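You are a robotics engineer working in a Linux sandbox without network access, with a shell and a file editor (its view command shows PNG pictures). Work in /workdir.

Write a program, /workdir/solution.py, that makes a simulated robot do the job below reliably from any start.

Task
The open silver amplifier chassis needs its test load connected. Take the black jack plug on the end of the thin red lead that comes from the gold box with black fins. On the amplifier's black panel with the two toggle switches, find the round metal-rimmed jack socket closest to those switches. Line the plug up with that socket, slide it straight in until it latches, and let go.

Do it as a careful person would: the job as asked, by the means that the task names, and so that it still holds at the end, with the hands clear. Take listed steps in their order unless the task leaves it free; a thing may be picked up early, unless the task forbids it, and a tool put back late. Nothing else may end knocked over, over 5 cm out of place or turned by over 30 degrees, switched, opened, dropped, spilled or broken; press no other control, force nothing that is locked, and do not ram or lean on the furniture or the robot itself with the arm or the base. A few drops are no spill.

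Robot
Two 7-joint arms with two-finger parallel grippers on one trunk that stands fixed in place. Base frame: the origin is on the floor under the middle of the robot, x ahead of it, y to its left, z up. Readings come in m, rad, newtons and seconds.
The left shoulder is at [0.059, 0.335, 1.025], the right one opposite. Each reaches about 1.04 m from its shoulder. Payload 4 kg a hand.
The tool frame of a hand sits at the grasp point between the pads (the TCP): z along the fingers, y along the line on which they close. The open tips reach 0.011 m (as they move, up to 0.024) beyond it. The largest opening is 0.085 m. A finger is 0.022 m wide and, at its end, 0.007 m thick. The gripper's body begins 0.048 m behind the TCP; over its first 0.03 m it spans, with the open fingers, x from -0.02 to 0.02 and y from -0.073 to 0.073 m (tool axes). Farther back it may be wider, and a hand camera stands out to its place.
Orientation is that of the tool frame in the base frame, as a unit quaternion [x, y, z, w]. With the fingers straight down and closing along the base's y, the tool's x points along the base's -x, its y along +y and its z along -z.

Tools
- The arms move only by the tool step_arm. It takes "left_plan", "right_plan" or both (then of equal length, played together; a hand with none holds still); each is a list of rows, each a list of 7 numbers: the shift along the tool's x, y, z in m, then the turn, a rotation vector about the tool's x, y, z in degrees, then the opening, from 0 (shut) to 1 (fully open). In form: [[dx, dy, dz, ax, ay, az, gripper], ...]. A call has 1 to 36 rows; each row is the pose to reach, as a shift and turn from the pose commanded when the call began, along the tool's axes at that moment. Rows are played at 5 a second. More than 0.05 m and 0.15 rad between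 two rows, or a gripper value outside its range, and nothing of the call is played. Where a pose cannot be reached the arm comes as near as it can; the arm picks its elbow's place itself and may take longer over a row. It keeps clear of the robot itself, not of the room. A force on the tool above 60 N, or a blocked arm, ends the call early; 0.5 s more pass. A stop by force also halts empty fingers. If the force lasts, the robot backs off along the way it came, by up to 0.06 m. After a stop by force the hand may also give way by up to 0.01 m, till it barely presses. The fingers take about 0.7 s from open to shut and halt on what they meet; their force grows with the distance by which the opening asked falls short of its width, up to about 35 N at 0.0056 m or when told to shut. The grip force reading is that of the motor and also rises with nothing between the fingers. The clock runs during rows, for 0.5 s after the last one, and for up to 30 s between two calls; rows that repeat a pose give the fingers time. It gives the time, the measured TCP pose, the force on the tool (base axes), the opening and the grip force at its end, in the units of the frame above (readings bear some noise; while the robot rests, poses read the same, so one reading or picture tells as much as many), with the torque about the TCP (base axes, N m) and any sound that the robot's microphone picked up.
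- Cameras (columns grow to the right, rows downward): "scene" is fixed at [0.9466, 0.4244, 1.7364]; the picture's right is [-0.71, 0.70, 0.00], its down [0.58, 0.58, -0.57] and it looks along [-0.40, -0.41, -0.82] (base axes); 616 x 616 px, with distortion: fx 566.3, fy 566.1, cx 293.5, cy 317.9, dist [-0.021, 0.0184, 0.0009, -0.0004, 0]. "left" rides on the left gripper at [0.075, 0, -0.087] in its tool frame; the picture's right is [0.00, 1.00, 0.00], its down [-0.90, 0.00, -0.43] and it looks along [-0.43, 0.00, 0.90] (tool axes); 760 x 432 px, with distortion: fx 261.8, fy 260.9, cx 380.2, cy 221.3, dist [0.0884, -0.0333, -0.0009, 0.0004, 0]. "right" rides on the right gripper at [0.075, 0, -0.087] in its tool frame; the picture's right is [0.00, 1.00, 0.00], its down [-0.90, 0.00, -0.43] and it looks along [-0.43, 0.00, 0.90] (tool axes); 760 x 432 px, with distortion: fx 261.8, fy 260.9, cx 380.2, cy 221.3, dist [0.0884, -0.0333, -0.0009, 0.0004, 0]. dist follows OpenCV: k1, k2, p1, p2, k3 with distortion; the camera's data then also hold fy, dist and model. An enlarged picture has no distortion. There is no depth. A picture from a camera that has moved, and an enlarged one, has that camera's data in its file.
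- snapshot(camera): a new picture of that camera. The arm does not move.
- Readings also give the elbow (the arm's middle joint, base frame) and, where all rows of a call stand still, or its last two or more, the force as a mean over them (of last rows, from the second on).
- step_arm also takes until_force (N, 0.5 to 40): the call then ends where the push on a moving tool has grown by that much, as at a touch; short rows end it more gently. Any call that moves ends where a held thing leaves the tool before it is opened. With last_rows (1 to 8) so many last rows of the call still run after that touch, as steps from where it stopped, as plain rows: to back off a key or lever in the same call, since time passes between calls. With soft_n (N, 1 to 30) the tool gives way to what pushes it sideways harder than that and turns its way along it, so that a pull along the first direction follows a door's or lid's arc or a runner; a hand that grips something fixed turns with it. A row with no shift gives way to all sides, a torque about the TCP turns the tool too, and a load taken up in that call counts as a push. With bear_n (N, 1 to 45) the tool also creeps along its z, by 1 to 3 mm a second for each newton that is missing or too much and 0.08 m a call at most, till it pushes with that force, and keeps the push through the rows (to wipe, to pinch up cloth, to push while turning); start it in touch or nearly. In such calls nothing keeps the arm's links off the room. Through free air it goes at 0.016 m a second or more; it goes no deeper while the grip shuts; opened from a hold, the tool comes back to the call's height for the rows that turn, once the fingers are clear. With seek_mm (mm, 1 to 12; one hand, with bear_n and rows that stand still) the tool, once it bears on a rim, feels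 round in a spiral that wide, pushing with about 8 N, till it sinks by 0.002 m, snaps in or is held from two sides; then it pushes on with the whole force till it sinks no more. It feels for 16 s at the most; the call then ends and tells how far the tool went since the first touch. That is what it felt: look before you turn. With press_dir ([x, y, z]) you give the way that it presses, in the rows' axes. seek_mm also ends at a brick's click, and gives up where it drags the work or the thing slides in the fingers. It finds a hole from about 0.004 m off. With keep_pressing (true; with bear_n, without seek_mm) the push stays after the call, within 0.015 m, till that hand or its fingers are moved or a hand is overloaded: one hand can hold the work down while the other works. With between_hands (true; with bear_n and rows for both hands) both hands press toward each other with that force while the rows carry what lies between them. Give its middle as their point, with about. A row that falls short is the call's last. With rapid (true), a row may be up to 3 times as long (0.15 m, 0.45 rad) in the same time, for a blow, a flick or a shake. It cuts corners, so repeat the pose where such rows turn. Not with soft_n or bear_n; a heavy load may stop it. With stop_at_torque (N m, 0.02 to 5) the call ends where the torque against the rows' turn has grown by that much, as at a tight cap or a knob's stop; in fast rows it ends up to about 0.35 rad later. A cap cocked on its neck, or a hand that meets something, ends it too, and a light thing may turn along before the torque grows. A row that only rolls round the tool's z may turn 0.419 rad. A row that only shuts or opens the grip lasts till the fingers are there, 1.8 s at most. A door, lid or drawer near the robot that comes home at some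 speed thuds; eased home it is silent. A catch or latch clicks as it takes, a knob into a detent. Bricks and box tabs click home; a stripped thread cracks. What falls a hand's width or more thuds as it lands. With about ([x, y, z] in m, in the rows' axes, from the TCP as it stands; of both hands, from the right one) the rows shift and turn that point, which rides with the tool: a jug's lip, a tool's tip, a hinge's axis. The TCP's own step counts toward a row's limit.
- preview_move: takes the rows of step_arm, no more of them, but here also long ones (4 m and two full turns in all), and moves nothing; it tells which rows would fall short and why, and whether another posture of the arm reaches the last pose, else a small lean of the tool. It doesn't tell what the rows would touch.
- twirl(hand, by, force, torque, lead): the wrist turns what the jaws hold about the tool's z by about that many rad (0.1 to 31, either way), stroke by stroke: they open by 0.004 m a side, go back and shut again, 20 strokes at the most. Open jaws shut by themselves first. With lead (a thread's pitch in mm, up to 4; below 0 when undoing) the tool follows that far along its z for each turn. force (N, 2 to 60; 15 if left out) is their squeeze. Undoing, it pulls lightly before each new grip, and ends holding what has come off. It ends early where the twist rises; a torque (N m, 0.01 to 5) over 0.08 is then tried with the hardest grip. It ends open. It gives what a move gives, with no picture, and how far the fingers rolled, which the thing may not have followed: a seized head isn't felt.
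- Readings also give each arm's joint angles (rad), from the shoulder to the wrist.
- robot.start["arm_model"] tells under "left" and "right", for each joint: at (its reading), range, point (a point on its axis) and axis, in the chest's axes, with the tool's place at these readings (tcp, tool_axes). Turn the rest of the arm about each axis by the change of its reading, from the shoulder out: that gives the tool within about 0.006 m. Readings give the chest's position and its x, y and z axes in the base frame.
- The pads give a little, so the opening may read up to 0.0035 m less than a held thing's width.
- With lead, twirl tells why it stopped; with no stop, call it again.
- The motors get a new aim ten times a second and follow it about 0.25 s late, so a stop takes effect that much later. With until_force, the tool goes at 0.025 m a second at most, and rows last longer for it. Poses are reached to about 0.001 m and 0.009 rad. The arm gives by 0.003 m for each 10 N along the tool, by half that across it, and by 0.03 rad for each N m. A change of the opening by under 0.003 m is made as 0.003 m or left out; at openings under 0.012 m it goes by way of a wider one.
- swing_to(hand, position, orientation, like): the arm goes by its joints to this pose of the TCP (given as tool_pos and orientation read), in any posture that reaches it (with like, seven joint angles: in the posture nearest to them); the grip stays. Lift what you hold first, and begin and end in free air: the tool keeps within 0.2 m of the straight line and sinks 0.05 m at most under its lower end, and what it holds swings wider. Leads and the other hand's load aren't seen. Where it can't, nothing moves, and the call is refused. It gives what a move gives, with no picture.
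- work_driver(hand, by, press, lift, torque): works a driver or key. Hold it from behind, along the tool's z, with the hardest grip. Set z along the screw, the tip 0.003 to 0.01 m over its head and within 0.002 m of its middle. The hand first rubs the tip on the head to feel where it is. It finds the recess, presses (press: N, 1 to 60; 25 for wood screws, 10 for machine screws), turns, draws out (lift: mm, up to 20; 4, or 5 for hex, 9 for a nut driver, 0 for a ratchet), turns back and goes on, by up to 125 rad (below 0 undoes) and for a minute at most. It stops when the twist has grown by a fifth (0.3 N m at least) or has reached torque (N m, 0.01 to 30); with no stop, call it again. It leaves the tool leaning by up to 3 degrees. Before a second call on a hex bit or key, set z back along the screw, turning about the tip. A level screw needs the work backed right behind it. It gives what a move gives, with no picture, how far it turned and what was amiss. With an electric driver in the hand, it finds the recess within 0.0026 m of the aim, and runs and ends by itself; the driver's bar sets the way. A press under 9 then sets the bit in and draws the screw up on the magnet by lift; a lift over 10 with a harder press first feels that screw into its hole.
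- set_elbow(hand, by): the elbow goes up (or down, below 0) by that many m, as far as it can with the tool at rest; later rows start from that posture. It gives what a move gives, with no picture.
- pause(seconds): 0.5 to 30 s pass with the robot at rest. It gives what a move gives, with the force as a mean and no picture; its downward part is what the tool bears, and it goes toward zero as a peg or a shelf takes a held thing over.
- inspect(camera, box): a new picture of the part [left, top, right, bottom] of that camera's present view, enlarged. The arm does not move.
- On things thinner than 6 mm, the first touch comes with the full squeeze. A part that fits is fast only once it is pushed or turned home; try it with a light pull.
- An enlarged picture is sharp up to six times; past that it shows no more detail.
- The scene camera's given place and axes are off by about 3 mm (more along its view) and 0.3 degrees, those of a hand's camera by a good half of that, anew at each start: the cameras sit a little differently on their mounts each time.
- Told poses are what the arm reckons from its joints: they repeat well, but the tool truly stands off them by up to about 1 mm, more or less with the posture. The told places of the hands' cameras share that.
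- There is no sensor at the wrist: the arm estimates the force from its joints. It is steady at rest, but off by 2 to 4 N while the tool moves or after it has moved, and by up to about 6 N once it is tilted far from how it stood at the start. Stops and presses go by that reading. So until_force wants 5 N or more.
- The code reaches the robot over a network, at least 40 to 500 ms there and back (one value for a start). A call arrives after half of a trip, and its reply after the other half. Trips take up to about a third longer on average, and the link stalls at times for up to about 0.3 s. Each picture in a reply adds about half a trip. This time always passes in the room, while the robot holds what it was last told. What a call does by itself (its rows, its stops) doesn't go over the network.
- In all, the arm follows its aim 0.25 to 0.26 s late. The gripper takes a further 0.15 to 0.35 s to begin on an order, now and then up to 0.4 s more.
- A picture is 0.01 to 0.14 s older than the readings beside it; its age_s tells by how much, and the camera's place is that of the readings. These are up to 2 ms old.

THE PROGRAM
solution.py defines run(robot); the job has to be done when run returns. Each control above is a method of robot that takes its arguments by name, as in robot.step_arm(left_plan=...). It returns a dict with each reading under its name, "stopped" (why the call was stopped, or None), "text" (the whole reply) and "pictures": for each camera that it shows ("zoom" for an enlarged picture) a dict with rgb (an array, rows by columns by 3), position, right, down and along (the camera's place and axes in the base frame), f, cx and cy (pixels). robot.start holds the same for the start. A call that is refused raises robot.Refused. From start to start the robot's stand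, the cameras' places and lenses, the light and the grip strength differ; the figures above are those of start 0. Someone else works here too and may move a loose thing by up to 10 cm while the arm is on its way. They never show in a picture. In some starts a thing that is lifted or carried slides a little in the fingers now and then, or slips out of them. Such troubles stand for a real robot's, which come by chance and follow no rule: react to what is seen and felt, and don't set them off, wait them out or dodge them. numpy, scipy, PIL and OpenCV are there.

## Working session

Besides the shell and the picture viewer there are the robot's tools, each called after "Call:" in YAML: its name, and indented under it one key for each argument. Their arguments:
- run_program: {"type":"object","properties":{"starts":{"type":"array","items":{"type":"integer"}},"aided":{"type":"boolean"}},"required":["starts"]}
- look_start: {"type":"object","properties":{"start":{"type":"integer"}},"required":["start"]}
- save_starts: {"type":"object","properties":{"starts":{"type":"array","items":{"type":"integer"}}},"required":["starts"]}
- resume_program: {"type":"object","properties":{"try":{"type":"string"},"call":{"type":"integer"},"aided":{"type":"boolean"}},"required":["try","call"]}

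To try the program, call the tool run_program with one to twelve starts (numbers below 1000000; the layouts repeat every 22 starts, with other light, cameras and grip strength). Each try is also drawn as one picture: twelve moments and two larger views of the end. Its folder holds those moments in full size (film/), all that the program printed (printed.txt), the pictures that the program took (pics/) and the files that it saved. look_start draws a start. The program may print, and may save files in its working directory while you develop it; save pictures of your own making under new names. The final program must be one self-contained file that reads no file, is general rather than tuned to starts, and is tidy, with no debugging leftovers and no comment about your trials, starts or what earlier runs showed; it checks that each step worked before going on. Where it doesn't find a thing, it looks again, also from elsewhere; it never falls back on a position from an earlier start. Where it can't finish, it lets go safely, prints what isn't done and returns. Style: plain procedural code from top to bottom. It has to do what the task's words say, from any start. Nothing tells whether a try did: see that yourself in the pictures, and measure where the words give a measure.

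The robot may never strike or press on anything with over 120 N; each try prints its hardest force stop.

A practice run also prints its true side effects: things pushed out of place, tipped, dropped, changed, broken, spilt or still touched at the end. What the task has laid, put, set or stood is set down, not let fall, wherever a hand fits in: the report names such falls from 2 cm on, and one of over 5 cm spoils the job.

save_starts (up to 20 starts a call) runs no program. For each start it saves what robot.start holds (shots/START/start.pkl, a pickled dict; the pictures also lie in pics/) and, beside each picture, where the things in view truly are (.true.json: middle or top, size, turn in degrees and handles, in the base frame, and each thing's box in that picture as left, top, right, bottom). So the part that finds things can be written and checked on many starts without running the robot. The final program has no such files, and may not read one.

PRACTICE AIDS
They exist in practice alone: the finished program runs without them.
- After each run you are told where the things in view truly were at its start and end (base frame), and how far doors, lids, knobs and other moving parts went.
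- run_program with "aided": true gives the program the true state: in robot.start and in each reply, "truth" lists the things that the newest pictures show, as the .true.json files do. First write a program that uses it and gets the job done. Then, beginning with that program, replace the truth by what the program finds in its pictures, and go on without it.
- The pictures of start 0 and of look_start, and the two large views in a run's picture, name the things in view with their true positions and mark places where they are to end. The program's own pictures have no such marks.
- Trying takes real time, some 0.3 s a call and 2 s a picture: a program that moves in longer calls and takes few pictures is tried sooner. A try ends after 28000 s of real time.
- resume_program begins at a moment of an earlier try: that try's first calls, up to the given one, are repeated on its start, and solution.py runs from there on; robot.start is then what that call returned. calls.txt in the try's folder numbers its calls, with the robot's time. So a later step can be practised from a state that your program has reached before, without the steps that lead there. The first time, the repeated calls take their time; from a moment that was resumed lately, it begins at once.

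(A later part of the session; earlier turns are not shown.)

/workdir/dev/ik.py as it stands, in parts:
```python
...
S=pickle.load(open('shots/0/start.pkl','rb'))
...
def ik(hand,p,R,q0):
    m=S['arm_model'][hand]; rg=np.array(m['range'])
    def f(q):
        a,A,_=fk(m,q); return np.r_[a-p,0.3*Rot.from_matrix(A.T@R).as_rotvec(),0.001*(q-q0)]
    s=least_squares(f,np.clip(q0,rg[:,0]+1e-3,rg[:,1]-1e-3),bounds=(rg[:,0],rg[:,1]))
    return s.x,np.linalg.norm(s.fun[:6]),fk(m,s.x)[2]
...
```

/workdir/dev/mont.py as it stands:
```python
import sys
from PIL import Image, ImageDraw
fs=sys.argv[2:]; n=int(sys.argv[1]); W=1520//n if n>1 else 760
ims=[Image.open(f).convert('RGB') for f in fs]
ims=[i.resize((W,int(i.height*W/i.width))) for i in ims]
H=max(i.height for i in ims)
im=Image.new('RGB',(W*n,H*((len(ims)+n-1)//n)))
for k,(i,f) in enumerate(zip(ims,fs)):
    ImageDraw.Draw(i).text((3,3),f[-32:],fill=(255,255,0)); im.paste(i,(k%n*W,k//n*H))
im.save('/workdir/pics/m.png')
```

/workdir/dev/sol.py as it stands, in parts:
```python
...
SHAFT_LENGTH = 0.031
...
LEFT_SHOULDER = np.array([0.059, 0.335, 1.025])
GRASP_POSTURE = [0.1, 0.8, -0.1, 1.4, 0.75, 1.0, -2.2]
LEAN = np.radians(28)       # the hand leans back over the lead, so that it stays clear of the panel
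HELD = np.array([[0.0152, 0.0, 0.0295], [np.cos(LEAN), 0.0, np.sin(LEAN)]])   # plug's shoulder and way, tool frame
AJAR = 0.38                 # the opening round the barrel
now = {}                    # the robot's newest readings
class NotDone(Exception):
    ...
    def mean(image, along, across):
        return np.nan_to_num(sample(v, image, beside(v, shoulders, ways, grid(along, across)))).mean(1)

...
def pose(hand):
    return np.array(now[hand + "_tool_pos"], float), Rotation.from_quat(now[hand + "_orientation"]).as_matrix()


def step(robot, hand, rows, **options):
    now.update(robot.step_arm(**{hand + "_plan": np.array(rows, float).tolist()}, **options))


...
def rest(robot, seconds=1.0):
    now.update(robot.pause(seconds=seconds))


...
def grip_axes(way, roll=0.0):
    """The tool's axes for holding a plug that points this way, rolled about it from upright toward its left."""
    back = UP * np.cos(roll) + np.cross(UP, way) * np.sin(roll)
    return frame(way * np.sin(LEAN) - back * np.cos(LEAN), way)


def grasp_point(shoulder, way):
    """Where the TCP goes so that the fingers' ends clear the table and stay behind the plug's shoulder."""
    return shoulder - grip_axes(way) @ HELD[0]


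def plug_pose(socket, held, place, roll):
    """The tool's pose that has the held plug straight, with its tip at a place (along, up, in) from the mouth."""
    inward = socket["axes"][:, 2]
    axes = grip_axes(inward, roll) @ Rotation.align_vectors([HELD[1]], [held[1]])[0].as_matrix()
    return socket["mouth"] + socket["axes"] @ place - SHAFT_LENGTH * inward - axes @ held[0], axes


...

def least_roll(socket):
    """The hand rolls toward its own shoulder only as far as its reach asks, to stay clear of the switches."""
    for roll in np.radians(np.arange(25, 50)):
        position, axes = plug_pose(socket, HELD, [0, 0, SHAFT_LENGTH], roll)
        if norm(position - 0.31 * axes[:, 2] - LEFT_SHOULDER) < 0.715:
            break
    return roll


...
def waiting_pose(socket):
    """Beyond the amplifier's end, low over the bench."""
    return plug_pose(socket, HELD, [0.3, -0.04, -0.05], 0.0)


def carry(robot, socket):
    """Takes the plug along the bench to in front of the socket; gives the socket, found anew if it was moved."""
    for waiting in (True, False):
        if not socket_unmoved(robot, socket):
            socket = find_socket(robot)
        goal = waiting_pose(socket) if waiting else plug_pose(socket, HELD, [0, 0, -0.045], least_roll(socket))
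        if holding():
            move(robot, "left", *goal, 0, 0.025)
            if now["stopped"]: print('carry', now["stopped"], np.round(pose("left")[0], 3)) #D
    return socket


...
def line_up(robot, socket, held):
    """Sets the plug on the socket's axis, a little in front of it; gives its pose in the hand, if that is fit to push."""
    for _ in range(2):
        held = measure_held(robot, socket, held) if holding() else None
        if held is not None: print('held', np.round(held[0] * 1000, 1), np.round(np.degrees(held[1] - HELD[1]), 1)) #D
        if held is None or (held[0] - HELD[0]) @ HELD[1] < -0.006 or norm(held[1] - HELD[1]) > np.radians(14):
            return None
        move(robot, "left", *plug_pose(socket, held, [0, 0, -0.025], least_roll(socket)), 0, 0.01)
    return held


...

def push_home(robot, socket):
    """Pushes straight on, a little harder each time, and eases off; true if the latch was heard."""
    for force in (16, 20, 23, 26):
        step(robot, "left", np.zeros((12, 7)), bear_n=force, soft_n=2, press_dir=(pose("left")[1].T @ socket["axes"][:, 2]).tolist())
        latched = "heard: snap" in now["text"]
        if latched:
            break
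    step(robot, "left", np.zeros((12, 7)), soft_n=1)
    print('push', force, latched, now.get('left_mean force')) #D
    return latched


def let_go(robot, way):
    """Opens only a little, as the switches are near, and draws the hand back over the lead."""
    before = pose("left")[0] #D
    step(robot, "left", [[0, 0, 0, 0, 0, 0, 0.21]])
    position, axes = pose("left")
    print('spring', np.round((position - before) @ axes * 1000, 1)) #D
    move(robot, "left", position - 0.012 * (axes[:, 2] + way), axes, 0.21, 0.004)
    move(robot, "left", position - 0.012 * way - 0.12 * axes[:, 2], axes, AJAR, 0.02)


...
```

```bash
cd /workdir; cat > dev/t9.py <<'E'
import sys; sys.path.insert(0,'dev')
from ik import *
import sol
np.set_printoptions(precision=2,suppress=True,linewidth=200)
print(np.array(S['arm_model']['left']['range']))
for t in (28,40,45):
  T=np.radians(t); behind,above=0.0295,0.0182
  sol.LEAN=T; sol.HELD=np.array([[behind*np.cos(T)-above*np.sin(T),0,behind*np.sin(T)+above*np.cos(T)],[np.cos(T),0,np.sin(T)]])
  for y in (0.43,0.33):
    inward=np.array([1,-0.0175,0]); axes=np.column_stack([np.cross([0,0,1],inward),[0,0,1],inward])
    sock={'mouth':np.array([0.697,y-0.704,0.896]),'axes':axes}
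    way=np.array([0,1.,0]); sh=np.array([0.628,y+0.007,0.752])
    q=np.array(sol.GRASP_POSTURE)
    print('lean',t,'y',y,'roll',np.degrees(sol.least_roll(sock)))
    poses=[(sol.grasp_point(sh,way),sol.grip_axes(way)),sol.waiting_pose(sock),sol.plug_pose(sock,sol.HELD,[0,0,-0.045],sol.least_roll(sock)),sol.plug_pose(sock,sol.HELD,[0,0,0.031],sol.least_roll(sock))]
    last=None
    for P,R in poses:
      if last is not None:
        for k in np.linspace(0,1,9)[1:-1]:
          q,e,pts=ik('left',last[0]+(P-last[0])*k,last[1]@Rot.from_rotvec(Rot.from_matrix(last[1].T@R).as_rotvec()*k).as_matrix(),q)
      q,e,pts=ik('left',P,R,q); last=(P,R)
      print('  ',P,q,round(e,4),'elbow',pts[3],'wrist',pts[5], round(np.linalg.norm(P-0.31*R[:,2]-sol.LEFT_SHOULDER),3))
    print('   wrist dist by roll', [(r,round(float(np.linalg.norm((lambda p:p[0]-0.31*p[1][:,2])(sol.plug_pose(sock,sol.HELD,[0,0,0.031],np.radians(r)))-sol.LEFT_SHOULDER)),3)) for r in (25,30,35,40,45,50,60)])
E
python3 dev/t9.py
```

```text
[[-3.05  3.05]
 [-2.2   2.2 ]
 [-3.05  3.05]
 [ 0.03  2.53]
 [-3.05  3.05]
 [-2.04  2.04]
 [-3.05  3.05]]
lean 28 y 0.43 roll 25.0
   [0.63 0.41 0.77] [ 0.05  0.98 -0.12  1.37  0.71  1.   -2.15] 0.0 elbow [0.41 0.32 1.26] wrist [0.63 0.26 1.04] 0.574
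   [0.59 0.03 0.87] [ 0.34  0.72 -0.51  1.64  1.07  0.72 -1.45] 0.0 elbow [0.32 0.24 1.34] wrist [0.45 0.03 1.15] 0.508
   [ 0.59 -0.26  0.91] [ 0.63  0.97 -0.6   1.08  0.99  0.7  -1.56] 0.0 elbow [0.34 0.13 1.26] wrist [ 0.45 -0.15  1.16] 0.634
   [ 0.67 -0.27  0.91] [ 0.59  1.12 -0.69  0.77  0.92  0.81 -1.29] 0.0 elbow [0.38 0.13 1.21] wrist [ 0.52 -0.15  1.16] 0.684
   wrist dist by roll [(25, 0.684), (30, 0.666), (35, 0.649), (40, 0.634), (45, 0.619), (50, 0.606), (60, 0.586)]
lean 28 y 0.33 roll 37.0
   [0.63 0.31 0.77] [ 0.21  1.01 -0.14  1.28  0.66  1.12 -2.25] 0.0 elbow [0.41 0.26 1.25] wrist [0.63 0.16 1.04] 0.595
   [ 0.59 -0.07  0.87] [ 0.53  0.85 -0.51  1.37  1.01  0.89 -1.44] 0.0 elbow [0.33 0.18 1.31] wrist [ 0.45 -0.07  1.15] 0.573
   [ 0.59 -0.36  0.91] [ 0.72  1.1  -0.59  0.9   0.99  0.55 -1.64] 0.0 elbow [0.34 0.09 1.22] wrist [ 0.45 -0.19  1.13] 0.665
   [ 0.67 -0.36  0.91] [ 0.7   1.27 -0.74  0.52  0.9   0.71 -1.28] 0.0 elbow [0.37 0.08 1.15] wrist [ 0.53 -0.2   1.13] 0.714
   wrist dist by roll [(25, 0.758), (30, 0.739), (35, 0.721), (40, 0.704), (45, 0.688), (50, 0.674), (60, 0.651)]
lean 40 y 0.43 roll 25.0
   [0.63 0.41 0.77] [ 0.2   1.05 -0.02  1.33  0.8   1.1  -2.28] 0.0 elbow [0.42 0.26 1.24] wrist [0.63 0.21 1.01] 0.583
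   [0.59 0.03 0.87] [ 0.57  0.67 -0.23  1.83  1.47  0.57 -1.97] 0.0 elbow [0.28 0.19 1.36] wrist [0.39 0.03 1.11] 0.459
   [ 0.59 -0.26  0.91] [ 0.79  0.92 -0.37  1.22  1.29  0.62 -2.02] 0.0 elbow [0.3  0.1  1.28] wrist [ 0.39 -0.16  1.13] 0.607
   [ 0.67 -0.27  0.91] [ 0.69  1.05 -0.47  0.98  1.19  0.65 -1.74] 0.0 elbow [0.34 0.1  1.24] wrist [ 0.47 -0.16  1.13] 0.653
   wrist dist by roll [(25, 0.653), (30, 0.637), (35, 0.621), (40, 0.607), (45, 0.594), (50, 0.582), (60, 0.564)]
lean 40 y 0.33 roll 29.999999999999996
   [0.63 0.31 0.77] [ 0.34  1.1  -0.05  1.2   0.73  1.25 -2.33] 0.0 elbow [0.41 0.21 1.22] wrist [0.63 0.11 1.01] 0.613
   [ 0.59 -0.07  0.87] [ 0.69  0.8  -0.31  1.56  1.29  0.75 -1.82] 0.0 elbow [0.29 0.14 1.32] wrist [ 0.39 -0.07  1.11] 0.531
   [ 0.59 -0.36  0.91] [ 0.9   1.1  -0.41  0.86  1.2   0.69 -1.9 ] 0.0 elbow [0.3  0.04 1.22] wrist [ 0.39 -0.24  1.12] 0.673
   [ 0.67 -0.36  0.91] [ 0.84  1.26 -0.53  0.51  1.1   0.76 -1.56] 0.0 elbow [0.33 0.04 1.16] wrist [ 0.47 -0.24  1.12] 0.715
   wrist dist by roll [(25, 0.732), (30, 0.715), (35, 0.698), (40, 0.683), (45, 0.669), (50, 0.656), (60, 0.636)]
lean 45 y 0.43 roll 25.0
   [0.63 0.41 0.77] [ 0.25  1.09  0.02  1.31  0.83  1.14 -2.33] 0.0 elbow [0.42 0.24 1.22] wrist [0.63 0.19 0.99] 0.589
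   [0.59 0.03 0.87] [ 0.66  0.67 -0.15  1.89  1.69  0.59 -2.24] 0.0 elbow [0.27 0.17 1.35] wrist [0.37 0.03 1.09] 0.442
   [ 0.59 -0.26  0.91] [ 0.86  0.92 -0.3   1.26  1.43  0.63 -2.21] 0.0 elbow [0.28 0.08 1.28] wrist [ 0.37 -0.17  1.11] 0.6
   [ 0.67 -0.27  0.91] [ 0.75  1.03 -0.37  1.03  1.33  0.63 -1.94] 0.0 elbow [0.33 0.09 1.24] wrist [ 0.45 -0.17  1.11] 0.644
   wrist dist by roll [(25, 0.644), (30, 0.629), (35, 0.614), (40, 0.601), (45, 0.588), (50, 0.577), (60, 0.56)]
lean 45 y 0.33 roll 29.000000000000004
   [0.63 0.31 0.77] [ 0.39  1.14 -0.02  1.16  0.76  1.31 -2.36] 0.0 elbow [0.42 0.19 1.2 ] wrist [0.63 0.09 0.99] 0.621
   [ 0.59 -0.07  0.87] [ 0.77  0.79 -0.22  1.62  1.43  0.73 -2.01] 0.0 elbow [0.28 0.13 1.32] wrist [ 0.37 -0.07  1.09] 0.515
   [ 0.59 -0.36  0.91] [ 0.95  1.11 -0.35  0.86  1.3   0.72 -2.02] 0.0 elbow [0.28 0.03 1.21] wrist [ 0.37 -0.25  1.1 ] 0.672
   [ 0.67 -0.36  0.91] [ 0.88  1.26 -0.45  0.54  1.19  0.75 -1.7 ] 0.0 elbow [0.32 0.03 1.16] wrist [ 0.45 -0.25  1.1 ] 0.712
   wrist dist by roll [(25, 0.725), (30, 0.709), (35, 0.693), (40, 0.679), (45, 0.666), (50, 0.654), (60, 0.635)]
```

View /workdir/start0/pics/000_scene.png

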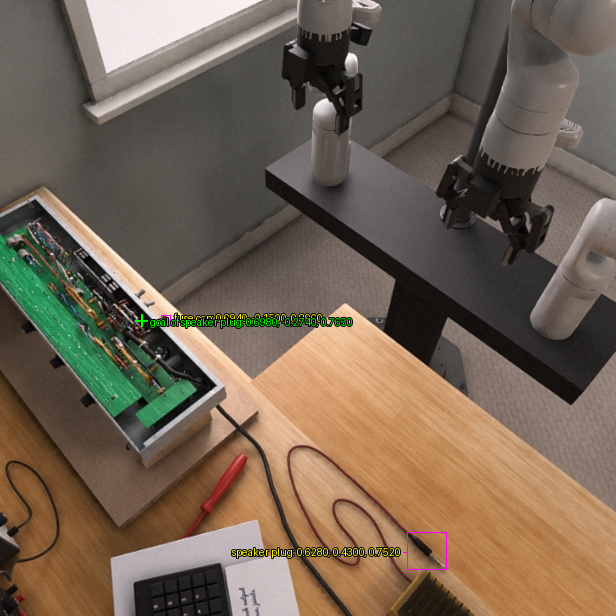

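```bash
cd /workdir; cp dev/sol.py dev/sol_v1.py; python3 - <<'E'
s=open('dev/sol.py').read()
s=s.replace('''GRASP_POSTURE = [0.1, 0.8, -0.1, 1.4, 0.75, 1.0, -2.2]
LEAN = np.radians(28) ''','''GRASP_POSTURE = [0.25, 0.9, -0.05, 1.35, 0.8, 1.1, -2.3]
LEAN = np.radians(40) ''')
s=s.replace("[[0.0152, 0.0, 0.0295],","[[0.0109, 0.0, 0.0329],")
s=s.replace('''def least_roll(socket):''','''def least_roll(socket, held):''')
s=s.replace('''        position, axes = plug_pose(socket, HELD, [0, 0, SHAFT_LENGTH], roll)
        if norm(position - 0.31 * axes[:, 2] - LEFT_SHOULDER) < 0.715:''','''        position, axes = plug_pose(socket, held, [0, 0, SHAFT_LENGTH], roll)
        if norm(position - 0.31 * axes[:, 2] - LEFT_SHOULDER) < 0.69:''')
s=s.replace("np.arange(25, 50)","np.arange(25, 46)")
s=s.replace("plug_pose(socket, HELD, [0, 0, -0.045], least_roll(socket))","plug_pose(socket, HELD, [0, 0, -0.045], least_roll(socket, HELD))")
s=s.replace("[0, 0, -0.025], least_roll(socket))","[0, 0, -0.025], least_roll(socket, held))")
old=s[s.index("def push_home"):s.index("def let_go")]
new='''def push_home(robot, socket):
    """Pushes straight on, a little harder each time, and eases off; true if the latch was heard."""
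    inward = (pose("left")[1].T @ socket["axes"][:, 2]).tolist()
    rest(robot, 0.5); print(' f0', now["left_ft_force"]) #D
    for force in (16, 20, 23, 26):
        step(robot, "left", np.zeros((12, 7)), bear_n=force, soft_n=2, press_dir=inward)
        latched = "heard: snap" in now["text"]
        print(' f', force, now["left_ft_force"], np.round(pose("left")[0], 4)) #D
        if latched:
            break
    rest(robot, 0.5); print(' f1', now["left_ft_force"], np.round(pose("left")[0], 4)) #D
    step(robot, "left", np.zeros((12, 7)), bear_n=3, soft_n=2, press_dir=inward)
    print('push', force, latched, now["left_ft_force"], np.round(pose("left")[0], 4), now["left_joint angles"][3]) #D
    return latched


'''
s=s.replace(old,new)
open('dev/sol.py','w').write(s)
E
cp dev/sol.py solution.py
```

```text
(no output)
```

Call:
run_program:
  starts: [10,11,1,3]

```text
start 10: the program ran to its end; ended at 117 s after 98 calls; force stops 0; side effects: none; picture: runs/023_start10/film.png
truly, at the start (base frame, m): speaker plug middle [0.628, 0.33, 0.752], turned -177.0 degrees; internal speaker jack middle [0.714, -0.374, 0.896], turned -91.0 degrees; fuse cap middle [0.694, -0.25, 0.896], turned -91.0 degrees; amplifier power switch middle [0.689, -0.307, 0.886], turned to -18.0 degrees (shut -18.0, open 18.0); amplifier standby switch middle [0.688, -0.334, 0.892], turned to 18.0 degrees (shut -18.0, open 18.0)
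truly, at the end (base frame, m): speaker plug middle [0.694, -0.373, 0.896], turned -91.0 degrees; internal speaker jack middle [0.715, -0.374, 0.896], turned -91.0 degrees; amplifier standby switch middle [0.689, -0.334, 0.892], turned to 18.0 degrees (shut -18.0, open 18.0); amplifier power switch middle [0.69, -0.307, 0.886], turned to -18.0 degrees (shut -18.0, open 18.0); fuse cap middle [0.695, -0.25, 0.896], turned -91.0 degrees; power valve middle [0.735, -0.283, 0.831], turned -91.0 degrees; valve shield middle [0.733, -0.367, 0.836], turned -91.0 degrees; valve shield middle [0.731, -0.458, 0.836], turned -91.0 degrees; power valve middle [0.737, -0.213, 0.831], turned -91.0 degrees; valve shield middle [0.729, -0.544, 0.836], turned -91.0 degrees; valve shield middle [0.732, -0.413, 0.836], turned -91.0 degrees; amplifier chassis middle [0.787, -0.381, 0.858], turned -91.0 degrees; valve shield middle [0.727, -0.59, 0.836], turned -91.0 degrees; rectifier valve middle [0.739, -0.147, 0.833], turned -91.0 degrees; valve shield middle [0.726, -0.636, 0.836], turned -91.0 degrees; bass knob middle [0.883, -0.314, 0.89], turned to -50.0 degrees (shut -140.0, open 140.0)
truly, parts that move: amplifier power switch turns from -18 (shut) to 18 (open) degrees: -18 at the start, -18 to -18 on the way, -18 at the end; amplifier standby switch turns from -18 (shut) to 18 (open) degrees: 18 at the start, 18 to 18 on the way, 18 at the end; reverb knob turns from -140 (shut) to 140 (open) degrees: -50 at the start, -50 to -50 on the way, -50 at the end; bass knob turns from -140 (shut) to 140 (open) degrees: -50 at the start, -50 to -50 on the way, -50 at the end; treble knob turns from -140 (shut) to 140 (open) degrees: -50 at the start, -50 to -50 on the way, -50 at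 the end; right power valve retainer turns from 0 (shut) to 14 (open) degrees: -0 at the start, -0 to -0 on the way, -0 at the end; left power valve retainer turns from 0 (shut) to 14 (open) degrees: -0 at the start, -0 to -0 on the way, -0 at the end; rectifier retainer turns from 0 (shut) to 14 (open) degrees: -0 at the start, -0 to -0 on the way, -0 at the end
socket [ 0.6994 -0.3734  0.8953] -0.55
grip [0.627 0.307 0.77 ] 0.0132 39.0
held [ 9.   0.2 31.7] [ 1.6 -0.1 -1.9]
held [ 8.8  0.4 31.2] [ 1.7  0.  -2.1]
slide [0. 0.] [0.3 0.2 3.2]
slide [0.6 0. ] [ 0.1 -0.4 11.7]
 f0 [0.0, 0.1, -2.6]
 f 16 [-15.9, 2.4, -0.8] [ 0.6618 -0.3611  0.9115]
 f 20 [-12.1, -2.0, -0.2] [ 0.6737 -0.3607  0.9111]
 f1 [-11.9, -2.4, -0.5] [ 0.6739 -0.3607  0.9111]
push 20 True [-1.2, -4.1, -3.1] [ 0.6736 -0.3604  0.9108] 0.641
spring [ 0.1  0.1 -0.1]
seated [-0.1 -0.1  3. ] 1.08

start 11: the program ran to its end; ended at 115 s after 84 calls; force stops 0; side effects: none; picture: runs/023_start11/film.png
truly, at the start (base frame, m): speaker plug middle [0.628, 0.38, 0.752], turned -177.0 degrees; internal speaker jack middle [0.714, -0.324, 0.896], turned -91.0 degrees
truly, at the end (base frame, m): speaker plug middle [0.694, -0.323, 0.896], turned -91.0 degrees; internal speaker jack middle [0.715, -0.324, 0.896], turned -91.0 degrees; amplifier standby switch middle [0.689, -0.284, 0.892], turned to 18.0 degrees (shut -18.0, open 18.0); amplifier power switch middle [0.69, -0.257, 0.886], turned to -18.0 degrees (shut -18.0, open 18.0); fuse cap middle [0.695, -0.2, 0.896], turned -91.0 degrees; valve shield middle [0.731, -0.408, 0.836], turned -91.0 degrees; valve shield middle [0.733, -0.317, 0.836], turned -91.0 degrees; power valve middle [0.735, -0.233, 0.831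], turned -91.0 degrees; valve shield middle [0.729, -0.494, 0.836], turned -91.0 degrees; valve shield middle [0.732, -0.363, 0.836], turned -91.0 degrees; amplifier chassis middle [0.787, -0.331, 0.858], turned -91.0 degrees; valve shield middle [0.727, -0.54, 0.836], turned -91.0 degrees; power valve middle [0.737, -0.163, 0.831], turned -91.0 degrees; valve shield middle [0.726, -0.586, 0.836], turned -91.0 degrees; rectifier valve middle [0.739, -0.097, 0.833], turned -91.0 degrees; treble knob middle [0.88, -0.364, 0.89], turned to -50.0 degrees (shut -140.0, open 140.0)
truly, parts that move: amplifier standby switch turns from -18 (shut) to 18 (open) degrees: 18 at the start, 18 to 18 on the way, 18 at the end; amplifier power switch turns from -18 (shut) to 18 (open) degrees: -18 at the start, -18 to -18 on the way, -18 at the end; bass knob turns from -140 (shut) to 140 (open) degrees: -50 at the start, -50 to -50 on the way, -50 at the end; reverb knob turns from -140 (shut) to 140 (open) degrees: -50 at the start, -50 to -50 on the way, -50 at the end; treble knob turns from -140 (shut) to 140 (open) degrees: -50 at the start, -50 to -50 on the way, -50 at the end; right power valve retainer turns from 0 (shut) to 14 (open) degrees: -0 at the start, -0 to -0 on the way, -0 at the end; left power valve retainer turns from 0 (shut) to 14 (open) degrees: -0 at the start, -0 to -0 on the way, -0 at the end; rectifier retainer turns from 0 (shut) to 14 (open) degrees: -0 at the start, -0 to -0 on the way, -0 at the end
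socket [ 0.702  -0.3242  0.8943] -1.63
grip [0.63  0.355 0.772] 0.0132 21.7
held [ 8.2 -1.  35.9] [-0.5  0.1  0.6]
held [ 8.6 -0.5 35.9] [-0.3  0.3  0.4]
slide [0. 0.] [-0.3 -0.4 10.7]
 f0 [-2.8, 2.8, 1.1]
 f 16 [-14.4, 4.4, 1.2] [ 0.6587 -0.3144  0.914 ]
 f 20 [-15.7, 1.8, 0.1] [ 0.672  -0.3142  0.9142]
 f1 [-15.5, 1.6, 0.2] [ 0.6722 -0.3142  0.9142]
push 20 True [-4.0, -0.9, -0.3] [ 0.672  -0.3137  0.9143] 0.71
spring [ 4.5 -1.3  0.3]
seated [0.  0.  2.9] 1.12

start 1: the program ran to its end; ended at 276 s after 236 calls; force stops 0; side effects: none; picture: runs/023_start1/film.png
truly, at the start (base frame, m): speaker plug middle [0.628, 0.33, 0.752], turned -177.0 degrees; internal speaker jack middle [0.714, -0.374, 0.896], turned -91.0 degrees; fuse cap middle [0.694, -0.25, 0.896], turned -91.0 degrees; amplifier power switch middle [0.689, -0.307, 0.886], turned to -18.0 degrees (shut -18.0, open 18.0); amplifier standby switch middle [0.688, -0.334, 0.892], turned to 18.0 degrees (shut -18.0, open 18.0)
truly, at the end (base frame, m): speaker plug middle [0.694, -0.373, 0.896], turned -91.0 degrees; internal speaker jack middle [0.715, -0.374, 0.896], turned -91.0 degrees; fuse cap middle [0.696, -0.25, 0.896], turned -91.0 degrees; amplifier power switch middle [0.69, -0.307, 0.886], turned to -18.0 degrees (shut -18.0, open 18.0); amplifier standby switch middle [0.689, -0.334, 0.892], turned to 18.0 degrees (shut -18.0, open 18.0); power valve middle [0.736, -0.283, 0.831], turned -91.0 degrees; power valve middle [0.737, -0.213, 0.831], turned -91.0 degrees; valve shield middle [0.733, -0.367, 0.836], turned -91.0 degrees; amplifier chassis middle [0.788, -0.381, 0.858], turned -91.0 degrees; valve shield middle [0.731, -0.458, 0.836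], turned -91.0 degrees; valve shield middle [0.729, -0.544, 0.836], turned -91.0 degrees; valve shield middle [0.732, -0.413, 0.836], turned -91.0 degrees; rectifier valve middle [0.739, -0.147, 0.833], turned -91.0 degrees; valve shield middle [0.728, -0.59, 0.836], turned -91.0 degrees; valve shield middle [0.726, -0.636, 0.836], turned -91.0 degrees; bass knob middle [0.883, -0.314, 0.89], turned to -50.0 degrees (shut -140.0, open 140.0)
truly, parts that move: amplifier power switch turns from -18 (shut) to 18 (open) degrees: -18 at the start, -18 to -18 on the way, -18 at the end; amplifier standby switch turns from -18 (shut) to 18 (open) degrees: 18 at the start, 18 to 18 on the way, 18 at the end; reverb knob turns from -140 (shut) to 140 (open) degrees: -50 at the start, -50 to -50 on the way, -50 at the end; bass knob turns from -140 (shut) to 140 (open) degrees: -50 at the start, -50 to -50 on the way, -50 at the end; right power valve retainer turns from 0 (shut) to 14 (open) degrees: -0 at the start, -0 to -0 on the way, -0 at the end; left power valve retainer turns from 0 (shut) to 14 (open) degrees: -0 at the start, -0 to -0 on the way, -0 at the end; rectifier retainer turns from 0 (shut) to 14 (open) degrees: -0 at the start, -0 to -0 on the way, -0 at the end
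socket [ 0.6993 -0.3759  0.8957] -1.61
grip [0.626 0.306 0.772] 0.0133 25.8
held [ 6.8  1.3 32.8] [ 2.6 -0.4 -3.3]
held [ 7.4  1.3 33.3] [ 2.8 -0.1 -3.6]
slide [0. 0.] [-0.3 -0.4  1.4]
slide [0.6 0. ] [ 0.1 -0.6  1.2]
slide [-0.3  0.5] [-0.2  0.6  1.2]
slide [-0.3 -0.5] [-0.7 -0.9  1.6]
held [ 8.2  1.7 31.3] [ 5.5  0.4 -7.8]
held [ 7.4  1.4 32.3] [ 4.7  0.2 -6.5]
slide [0. 0.] [-1.3 -0.4  0.8]
slide [-0.6 -0. ] [-1.3 -1.   1.1]
slide [ 0.3 -0.5] [-0.6 -1.8  0.8]
slide [0.3 0.5] [ 0.7 -0.2  1.2]
held [ 8.1  1.6 30.5] [  7.4   0.7 -11.3]
held [ 7.8  1.6 31. ] [  7.3   0.7 -11.2]
slide [0. 0.] [-0.5  0.1 10.5]
 f0 [-3.8, 1.7, -0.5]
 f 16 [-14.7, 2.9, -0.1] [ 0.6645 -0.3575  0.9114]
 f 20 [-16.6, 2.4, 1.1] [ 0.6765 -0.3575  0.9122]
 f1 [-16.3, 2.2, 1.0] [ 0.6766 -0.3575  0.9122]
push 20 True [-3.2, -0.3, -1.9] [ 0.6757 -0.3569  0.9114] 0.707
spring [ 2.6 -0.6  0.2]
seated [-0.1 -0.1  3. ] 1.04

start 3: the program ran to its end; ended at 344 s after 347 calls; force stops 0; side effects: load plug is still touched; picture: runs/023_start3/film.png
truly, at the start (base frame, m): speaker plug middle [0.628, 0.43, 0.752], turned -177.0 degrees; internal speaker jack middle [0.714, -0.274, 0.896], turned -91.0 degrees; fuse cap middle [0.694, -0.15, 0.896], turned -91.0 degrees; amplifier power switch middle [0.689, -0.207, 0.886], turned to -18.0 degrees (shut -18.0, open 18.0); amplifier standby switch middle [0.688, -0.234, 0.892], turned to 18.0 degrees (shut -18.0, open 18.0); power valve middle [0.736, -0.113, 0.831], turned -91.0 degrees; power valve middle [0.734, -0.183, 0.831], turned -91.0 degrees; rectifier valve middle [0.737, -0.047, 0.833], turned -91.0 degrees; valve shield middle [0.732, -0.267, 0.836], turned -91.0 degrees
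truly, at the end (base frame, m): speaker plug middle [0.637, -0.271, 0.897], turned -62.0 degrees; internal speaker jack middle [0.714, -0.274, 0.896], turned -91.0 degrees; amplifier standby switch middle [0.689, -0.234, 0.892], turned to 18.0 degrees (shut -18.0, open 18.0); amplifier power switch middle [0.689, -0.207, 0.886], turned to -18.0 degrees (shut -18.0, open 18.0); fuse cap middle [0.695, -0.15, 0.896], turned -91.0 degrees; valve shield middle [0.733, -0.267, 0.836], turned -91.0 degrees; valve shield middle [0.731, -0.313, 0.836], turned -91.0 degrees; power valve middle [0.735, -0.183, 0.831], turned -91.0 degrees; valve shield middle [0.73, -0.358, 0.836], turned -91.0 degrees; amplifier chassis middle [0.787, -0.281, 0.858], turned -91.0 degrees; power valve middle [0.736, -0.113, 0.831], turned -91.0 degrees; valve shield middle [0.728, -0.444, 0.836], turned -91.0 degrees; valve shield middle [0.727, -0.49, 0.836], turned -91.0 degrees; rectifier valve middle [0.738, -0.047, 0.833], turned -91.0 degrees; fibreboard middle [0.804, -0.355, 0.753], turned -91.0 degrees; valve shield middle [0.726, -0.536, 0.836], turned -91.0 degrees
truly, parts that move: amplifier power switch turns from -18 (shut) to 18 (open) degrees: -18 at the start, -18 to -18 on the way, -18 at the end; amplifier standby switch turns from -18 (shut) to 18 (open) degrees: 18 at the start, 18 to 18 on the way, 18 at the end; bass knob turns from -140 (shut) to 140 (open) degrees: -50 at the start, -50 to -50 on the way, -50 at the end; reverb knob turns from -140 (shut) to 140 (open) degrees: -50 at the start, -50 to -50 on the way, -50 at the end; right power valve retainer turns from 0 (shut) to 14 (open) degrees: -0 at the start, -0 to -0 on the way, -0 at the end; left power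 valve retainer turns from 0 (shut) to 14 (open) degrees: -0 at the start, -0 to -0 on the way, -0 at the end; rectifier retainer turns from 0 (shut) to 14 (open) degrees: -0 at the start, -0 to -0 on the way, -0 at the end
socket [ 0.7006 -0.2735  0.8946] -1.08
grip [0.628 0.407 0.77 ] 0.0132 32.9
held [ 7.5  0.4 33.2] [ 0.1 -0.4 -0.1]
held [ 8.   0.1 33. ] [ 0.2 -0.4 -0.2]
slide [0. 0.] [-0.3 -0.7  1.7]
slide [0.6 0. ] [0.4 0.4 1.4]
slide [-0.3  0.5] [-0.8  0.3  1.5]
slide [-0.3 -0.5] [ 0.1 -0.7  1.6]
held [ 8.1 -0.  32.6] [ 1.4 -0.  -1.7]
held [ 8.4  0.3 32.6] [ 1.5  0.1 -1.9]
slide [0. 0.] [ 0.1 -0.5  1.8]
slide [-0.6 -0. ] [-0.8  0.3  1.5]
slide [ 0.3 -0.5] [0.3 0.3 1.5]
slide [0.3 0.5] [0.4 0.5 1.6]
held [ 8.3  0.7 32. ] [ 2.   0.3 -2.5]
held [ 8.4  0.4 32.3] [ 2.   0.3 -2.5]
slide [0. 0.] [-0.2 -0.7  1.5]
slide [0.9 0. ] [ 0.4 -1.   1.6]
slide [-0.4  0.8] [-1.2  0.8  1.5]
slide [-0.5 -0.8] [-1.3 -1.   1.5]
held [ 8.6  0.6 30.9] [ 4.3  0.3 -5.9]
held [ 9.   0.5 30.7] [ 4.3  0.1 -5.8]
slide [0. 0.] [-0.5 -0.9  1.2]
slide [-0.9 -0. ] [-1.4 -1.3  1.3]
slide [ 0.4 -0.8] [-0.1 -0.6  1.6]
slide [0.5 0.8] [0.4 0.2 1.2]
NO ENTRY 0.0129
```

```bash
cd /workdir; ls runs/023_start3 runs/023_start3/pics | head -90 | tr '\n' ' '; echo; cat runs/023_start3/dbg.txt | head -60
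```

```text
runs/023_start3: calls.txt dbg.txt film film.png pics printed.txt solution.py  runs/023_start3/pics: 000_left.json 000_left.png 000_right.json 000_right.png 000_scene.json 000_scene.png 002_right.json 002_right.png 004_right.json 004_right.png 007_right.json 007_right.png 008_zoom.json 008_zoom.png 010_right.json 010_right.png 011_zoom.json 011_zoom.png 013_right.json 013_right.png 014_zoom.json 014_zoom.png 018_right.json 018_right.png 019_zoom.json 019_zoom.png 022_left.json 022_left.png 024_left.json 024_left.png 027_left.json 027_left.png 028_zoom.json 028_zoom.png 030_left.json 030_left.png 031_zoom.json 031_zoom.png 036_left.json 036_left.png 037_zoom.json 037_zoom.png 041_right.json 041_right.png 042_zoom.json 042_zoom.png 046_right.json 046_right.png 047_zoom.json 047_zoom.png 051_right.json 051_right.png 052_zoom.json 052_zoom.png 053_left.json 053_left.png 054_zoom.json 054_zoom.png 055_right.json 055_right.png 056_zoom.json 056_zoom.png 057_left.json 057_left.png 058_zoom.json 058_zoom.png 062_right.json 062_right.png 063_zoom.json 063_zoom.png 064_left.json 064_left.png 065_zoom.json 065_zoom.png 066_right.json 066_right.png 067_zoom.json 067_zoom.png 068_left.json 068_left.png 
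washers [1.   0.99 1.  ] [0.97 0.86 0.64] [0.97 0.86]
rim [0.15 0.08 8.6 ] 0.94
 tie 0.78 [ 3.35 -2.19] [1.01  0.007 0.006 1.014]
rim [-0.45 -0.4   8.52] 0.94
lying [0.6283 0.419  0.7459 1.575 ] 1.15
 outline [ 0.35 -2.38  0.  ] 1.14
 outline [0.05 0.75 0.  ] 1.26
  short left [0.628 0.408 0.744] [0.0005 0.     0.0256] stopped in row 11 (left hand): the force on the tool changed by as much as was asked; the commanded pose now lies on the row's line, as far along as the tool got
 outline [ 0.1  -1.25  0.  ] 1.23
 tie 0.78 [1.57 0.09] [1.006 0.008 0.006 1.01 ]
 tie 0.78 [1.65 0.25] [1.006 0.009 0.006 1.01 ]
 tie 0.78 [1.48 0.24] [1.006 0.008 0.006 1.01 ]
 tie 0.82 [1.44 2.72] [ 0.997 -0.001  0.003  0.99 ]
 outline [-2.35 -2.5   0.29] 0.96
 outline [-0.35 -3.    0.14] 1.0
 outline [0.   0.38 0.  ] 0.97
 outline [-0.05  0.25  0.29] 1.15
 tie 0.78 [1.6  0.11] [1.006 0.008 0.006 1.01 ]
 tie 0.76 [1.47 3.19] [ 0.994 -0.001  0.004  0.987]
 outline [0.55 0.62 0.14] 1.11
 outline [0.3 0.  0. ] 1.16
 outline [0.   0.38 0.  ] 1.11
 outline [ 0.   -0.38  0.  ] 1.14
 tie 0.78 [1.48 0.24] [1.005 0.009 0.006 1.01 ]
 tie 0.76 [1.32 3.05] [ 0.993 -0.     0.004  0.987]
 outline [0.45 0.38 1.58] 1.15
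 outline [ 0.05 -0.25 -0.29] 1.18
 outline [0.   0.12 0.  ] 1.16
 outline [ 0.05 -0.62 -0.14] 1.17
 tie 0.78 [1.49 0.24] [1.005 0.009 0.006 1.01 ]
 tie 0.74 [1.39 3.03] [ 0.994 -0.001  0.005  0.989]
 outline [0.   0.62 0.14] 1.08
 outline [-0.35 -0.25  0.  ] 1.17
 outline [0.   0.38 0.  ] 1.07
 outline [ 0.05 -0.38 -0.14] 1.16
 tie 0.78 [1.41 0.31] [1.005 0.008 0.006 1.009]
 tie 0.74 [1.66 3.3 ] [ 0.992 -0.001  0.005  0.987]
 outline [0.2  0.25 0.57] 1.08
 outline [-0.45 -0.75  0.  ] 1.18
 outline [0.   0.25 0.  ] 1.08
 outline [ 0.05 -0.62 -0.14] 1.17
 tie 0.78 [1.46 0.28] [1.005 0.009 0.006 1.009]
 tie 0.74 [1.62 3.4 ] [ 0.989 -0.001  0.005  0.984]
 outline [0.  0.5 0. ] 1.04
 outline [ 0.3  -0.12  0.  ] 1.14
 outline [0.   0.38 0.  ] 1.04
 outline [ 0.   -0.25  0.  ] 1.15
 tie 0.78 [1.23 0.52] [1.004 0.009 0.006 1.008]
 tie 0.74 [1.76 3.6 ] [ 0.99  -0.     0.005  0.985]
 outline [1.05 0.25 3.72] 1.14
 outline [-0.3  -0.25  0.14] 1.2
 outline [-0.05  0.    0.  ] 1.13
 outline [ 0.05 -1.13 -0.14] 1.2
 tie 0.78 [1.35 0.4 ] [1.004 0.009 0.006 1.009]
 tie 0.72 [1.67 3.67] [0.988 0.001 0.004 0.985]
 outline [0.45 0.88 0.  ] 1.13
 outline [ 0.1  -0.38  0.14] 1.21
 outline [0.   0.62 0.  ] 1.13
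 outline [ 0.   -0.75  0.  ] 1.21
```

```bash
cd /workdir; ls runs/023_start3/pics/*.png | tail -40 | xargs -n1 basename | tr '\n' ' '; python3 dev/mont.py 2 runs/023_start3/pics/014_zoom.png runs/023_start3/pics/063_zoom.png runs/023_start3/pics/065_zoom.png runs/023_start3/pics/067_zoom.png runs/023_start3/pics/069_zoom.png runs/023_start3/pics/068_left.png
```

```text
150_zoom.png 151_left.png 152_zoom.png 153_right.png 154_zoom.png 155_left.png 156_zoom.png 222_right.png 223_zoom.png 224_left.png 225_zoom.png 226_right.png 227_zoom.png 228_left.png 229_zoom.png 233_right.png 234_zoom.png 235_left.png 236_zoom.png 237_right.png 238_zoom.png 239_left.png 240_zoom.png 304_right.png 305_zoom.png 306_left.png 307_zoom.png 308_right.png 309_zoom.png 310_left.png 311_zoom.png 314_right.png 315_zoom.png 316_left.png 317_zoom.png 318_right.png 319_zoom.png 320_left.png 321_zoom.png 384_scene.png 
```

View /workdir/pics/m.png

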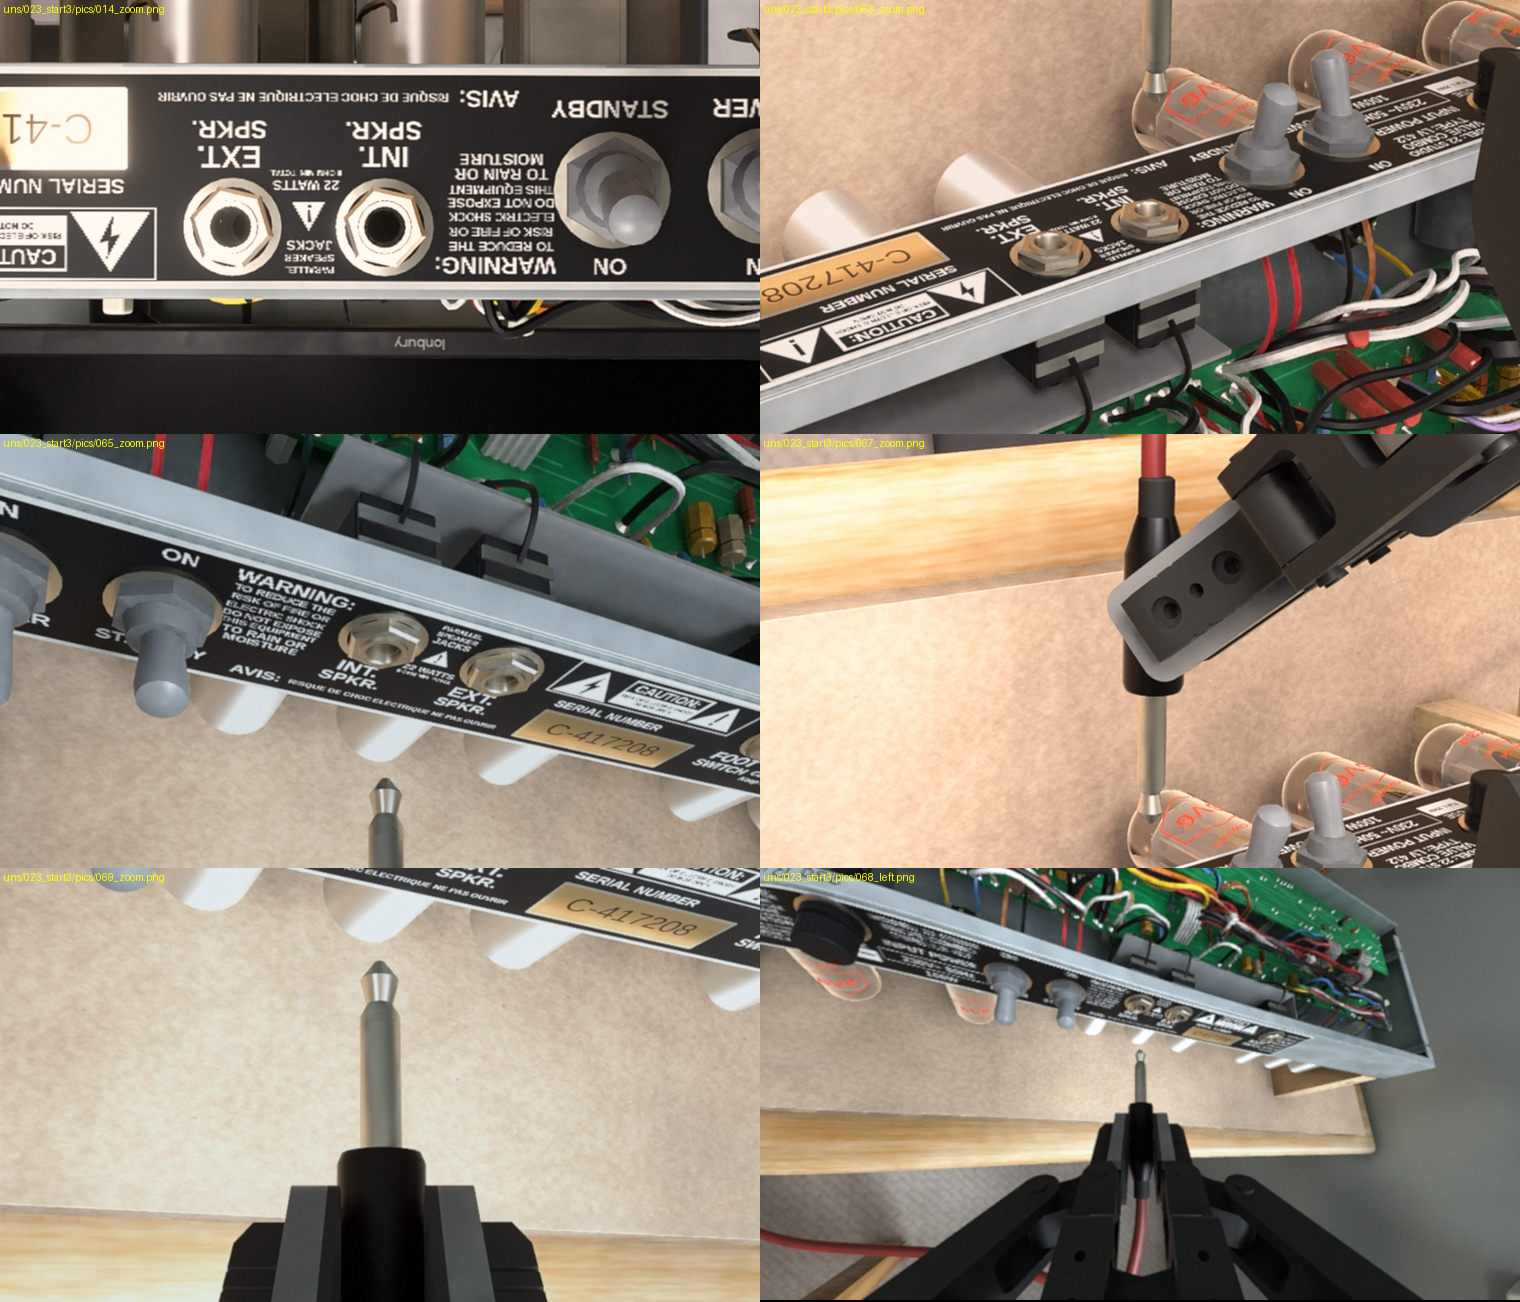

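```bash
cd /workdir; grep -l seek_mm dev/*.py runs/*/solution.py; grep -h -n seek_mm dev/*.py | head; for d in $(grep -l seek_mm runs/*/solution.py | xargs -n1 dirname); do echo "== $d"; tail -n 12 $d/printed.txt | cut -c1-420; done | head -80
```

```text
dev/e5.py
runs/008_start0/solution.py
7:    r = robot.step_arm(left_plan=[[0, 0, 0, 0, 0, 0, 0]] * 10, bear_n=15, seek_mm=3, press_dir=a); show('seek', r); print(list(r))
== runs/008_start0
  truth {'name': 'speaker plug', 'centre': [0.658, -0.273, 0.895], 'size': [0.013, 0.013, 0.07], 'yaw': -91.0, 'tilt': 90, 'foot_top_z': [0.886, 0.905]}
still 45.6 [ 0.6423 -0.2596  0.9113] [-3.88, 2.65, -0.33] 0.0133 [0.658, -0.273, 0.895] 90 [ 5. -0. 26.] []
seek 53.6 [ 0.654  -0.2577  0.9165] [-10.02, 2.82, 0.16] 0.0129 [0.668, -0.272, 0.899] 84 [ 4.  0. 26.] ['the left tool went since the first touch: [0.0066, 0.0039, 0.0048]', 'stopped in row 10 (left hand): it sank and bears again, or is held from two sides; the commanded pose is now the measured one']
['stopped', 'text', 'clock', 'left_tool_pos', 'left_orientation', 'left_ft_force', 'left_mean force', 'left_torque', 'left_opening', 'left_grip_force', 'left_joint angles', 'left_elbow', 'right_tool_pos', 'right_orientation', 'right_ft_force', 'right_mean force', 'right_torque', 'right_opening', 'right_grip_force', 'right_joint angles', 'right_elbow', "left joints allow a turn about the tool's z of", 'the left tool w
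still 55.5 [ 0.654  -0.2577  0.9164] [-3.36, 0.34, -1.4] 0.0129 [0.668, -0.272, 0.899] 84 [ 4.  0. 26.] []
bear 59.3 [ 0.6699 -0.2605  0.9132] [-14.59, 3.63, -0.37] 0.0129 [0.683, -0.274, 0.897] 89 [ 4.  1. 24.] []
```

```bash
cd /workdir; grep -h "^slide" runs/*/printed.txt | sed 's/[][]/ /g' | awk 'NF==6{print $2,$3,$4,$5,$6}' > /tmp/sl.txt; wc -l /tmp/sl.txt; python3 - <<'E'
import numpy as np
d=np.loadtxt('/tmp/sl.txt')
ok=d[:,4]>6
print('ok',ok.sum(),'miss',(~ok).sum())
print('ok ends',d[ok][:,2:4].mean(0),d[ok][:,2:4].std(0))
print('miss - aim',(d[~ok][:,2:4]-d[~ok][:,:2]).mean(0),(d[~ok][:,2:4]-d[~ok][:,:2]).std(0))
r=np.hypot(*d[:,2:4].T)
print(np.sort(np.round(r[ok],2)));print(np.sort(np.round(r[~ok],2)))
E
sed -n 68,95p runs/023_start3/calls.txt | cut -c1-200
```

```text
51 /tmp/sl.txt
ok 11 miss 40
ok ends [-0.1        -0.21818182] [0.25936987 0.23284088]
miss - aim [-0.4375 -0.3725] [0.43225427 0.50743842]
[0.22 0.3  0.32 0.36 0.4  0.41 0.41 0.5  0.5  0.51 0.58]
[0.32 0.36 0.4  0.42 0.45 0.5  0.51 0.51 0.54 0.57 0.61 0.61 0.63 0.64
 0.71 0.72 0.73 0.73 0.76 0.8  0.85 0.85 0.92 1.03 1.03 1.08 1.13 1.14
 1.17 1.2  1.22 1.36 1.36 1.36 1.44 1.64 1.64 1.7  1.9  1.91]
68 75.2 s step_arm
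69 76.3 s pause
70 77.1 s step_arm
71 78.2 s pause
72 79.0 s step_arm
73 80.1 s pause
74 82.5 s step_arm
75 83.7 s step_arm
76 84.6 s step_arm
77 85.7 s pause
78 86.5 s step_arm
79 87.6 s pause
80 88.4 s step_arm
81 89.5 s pause
82 90.3 s step_arm
83 91.4 s pause
84 92.2 s step_arm
85 93.3 s pause
86 94.1 s step_arm
87 95.2 s pause
88 97.4 s step_arm
89 98.6 s step_arm
90 99.4 s step_arm
91 100.5 s pause
92 101.3 s step_arm
93 102.4 s pause
94 103.2 s step_arm
95 104.3 s pause
```

```bash
cd /workdir; cat dev/eC.py; echo ------; cat dev/eD.py; sed -n 40,62p runs/023_start3/calls.txt | tr '\n' ';'
```

```text
def run(robot):
    now.update(robot.start)
    print(now["left_joint angles"], now["left_ft_force"], now["left_tool_pos"])
    look(robot, "left", np.array([0.68, -0.345, 0.9]), 2.5)
    look(robot, "right", np.array([0.68, -0.345, 0.9]), 5)
    step(robot, "left", np.zeros((12, 7)), soft_n=1)
    print(now["left_joint angles"], now["left_ft_force"], now["left_tool_pos"])
    look(robot, "left", np.array([0.68, -0.345, 0.9]), 2.5)
    step(robot, "left", [[0, 0, 0, 0, 0, 0, 0.21]])
    look(robot, "left", np.array([0.68, -0.345, 0.9]), 2.5)
------

def run(robot):
    now.update(robot.start)
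    A = frame(np.array([1, -0.0284, 0]), LEFT)
    socket = {"axes": A}
    pivot = HELD[0] - 0.017 * HELD[1]
    def place(): p, R = pose("left"); return (p + R @ pivot) @ A
    p0 = place(); R0 = pose("left")[1]
    def show(): print(now['clock'], np.round((place() - p0) * 1000, 1), np.round(np.array(now["left_ft_force"]) @ A), np.round(np.degrees(Rotation.from_matrix(R0.T @ pose("left")[1]).as_rotvec()), 1), 'heard' in now['text'], now['stopped'])
    step(robot, "left", np.zeros((12, 7)), bear_n=16, soft_n=2, press_dir=(pose("left")[1].T @ A[:, 2]).tolist()); show()
    step(robot, "left", np.zeros((12, 7)), soft_n=1); show()
    for k in range(12):
        R = pose("left")[1]
        shift = R.T @ A @ [*(-1.5 * (place() - p0)[:2]), 0]
        step(robot, "left", [[*shift, 0, 0, 0, 0]] * 3, bear_n=min(12 + 2 * k, 22), press_dir=(R.T @ A[:, 2]).tolist()); show()
        if 'heard' in now['text']: break
    step(robot, "left", np.zeros((12, 7)), soft_n=1); show()
    let_go(robot, A[:, 2])
40 54.9 s inspect;41 58.0 s step_arm;42 60.1 s pause;43 60.2 s snapshot;44 60.4 s inspect;45 60.5 s snapshot;46 60.7 s inspect;47 60.9 s snapshot;48 61.0 s inspect;49 61.2 s snapshot;50 61.3 s inspect;51 63.4 s step_arm;52 65.5 s pause;53 65.6 s snapshot;54 65.7 s inspect;55 65.9 s snapshot;56 66.0 s inspect;57 66.2 s snapshot;58 66.4 s inspect;59 66.5 s snapshot;60 66.7 s inspect;61 68.3 s step_arm;62 69.1 s step_arm;
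```

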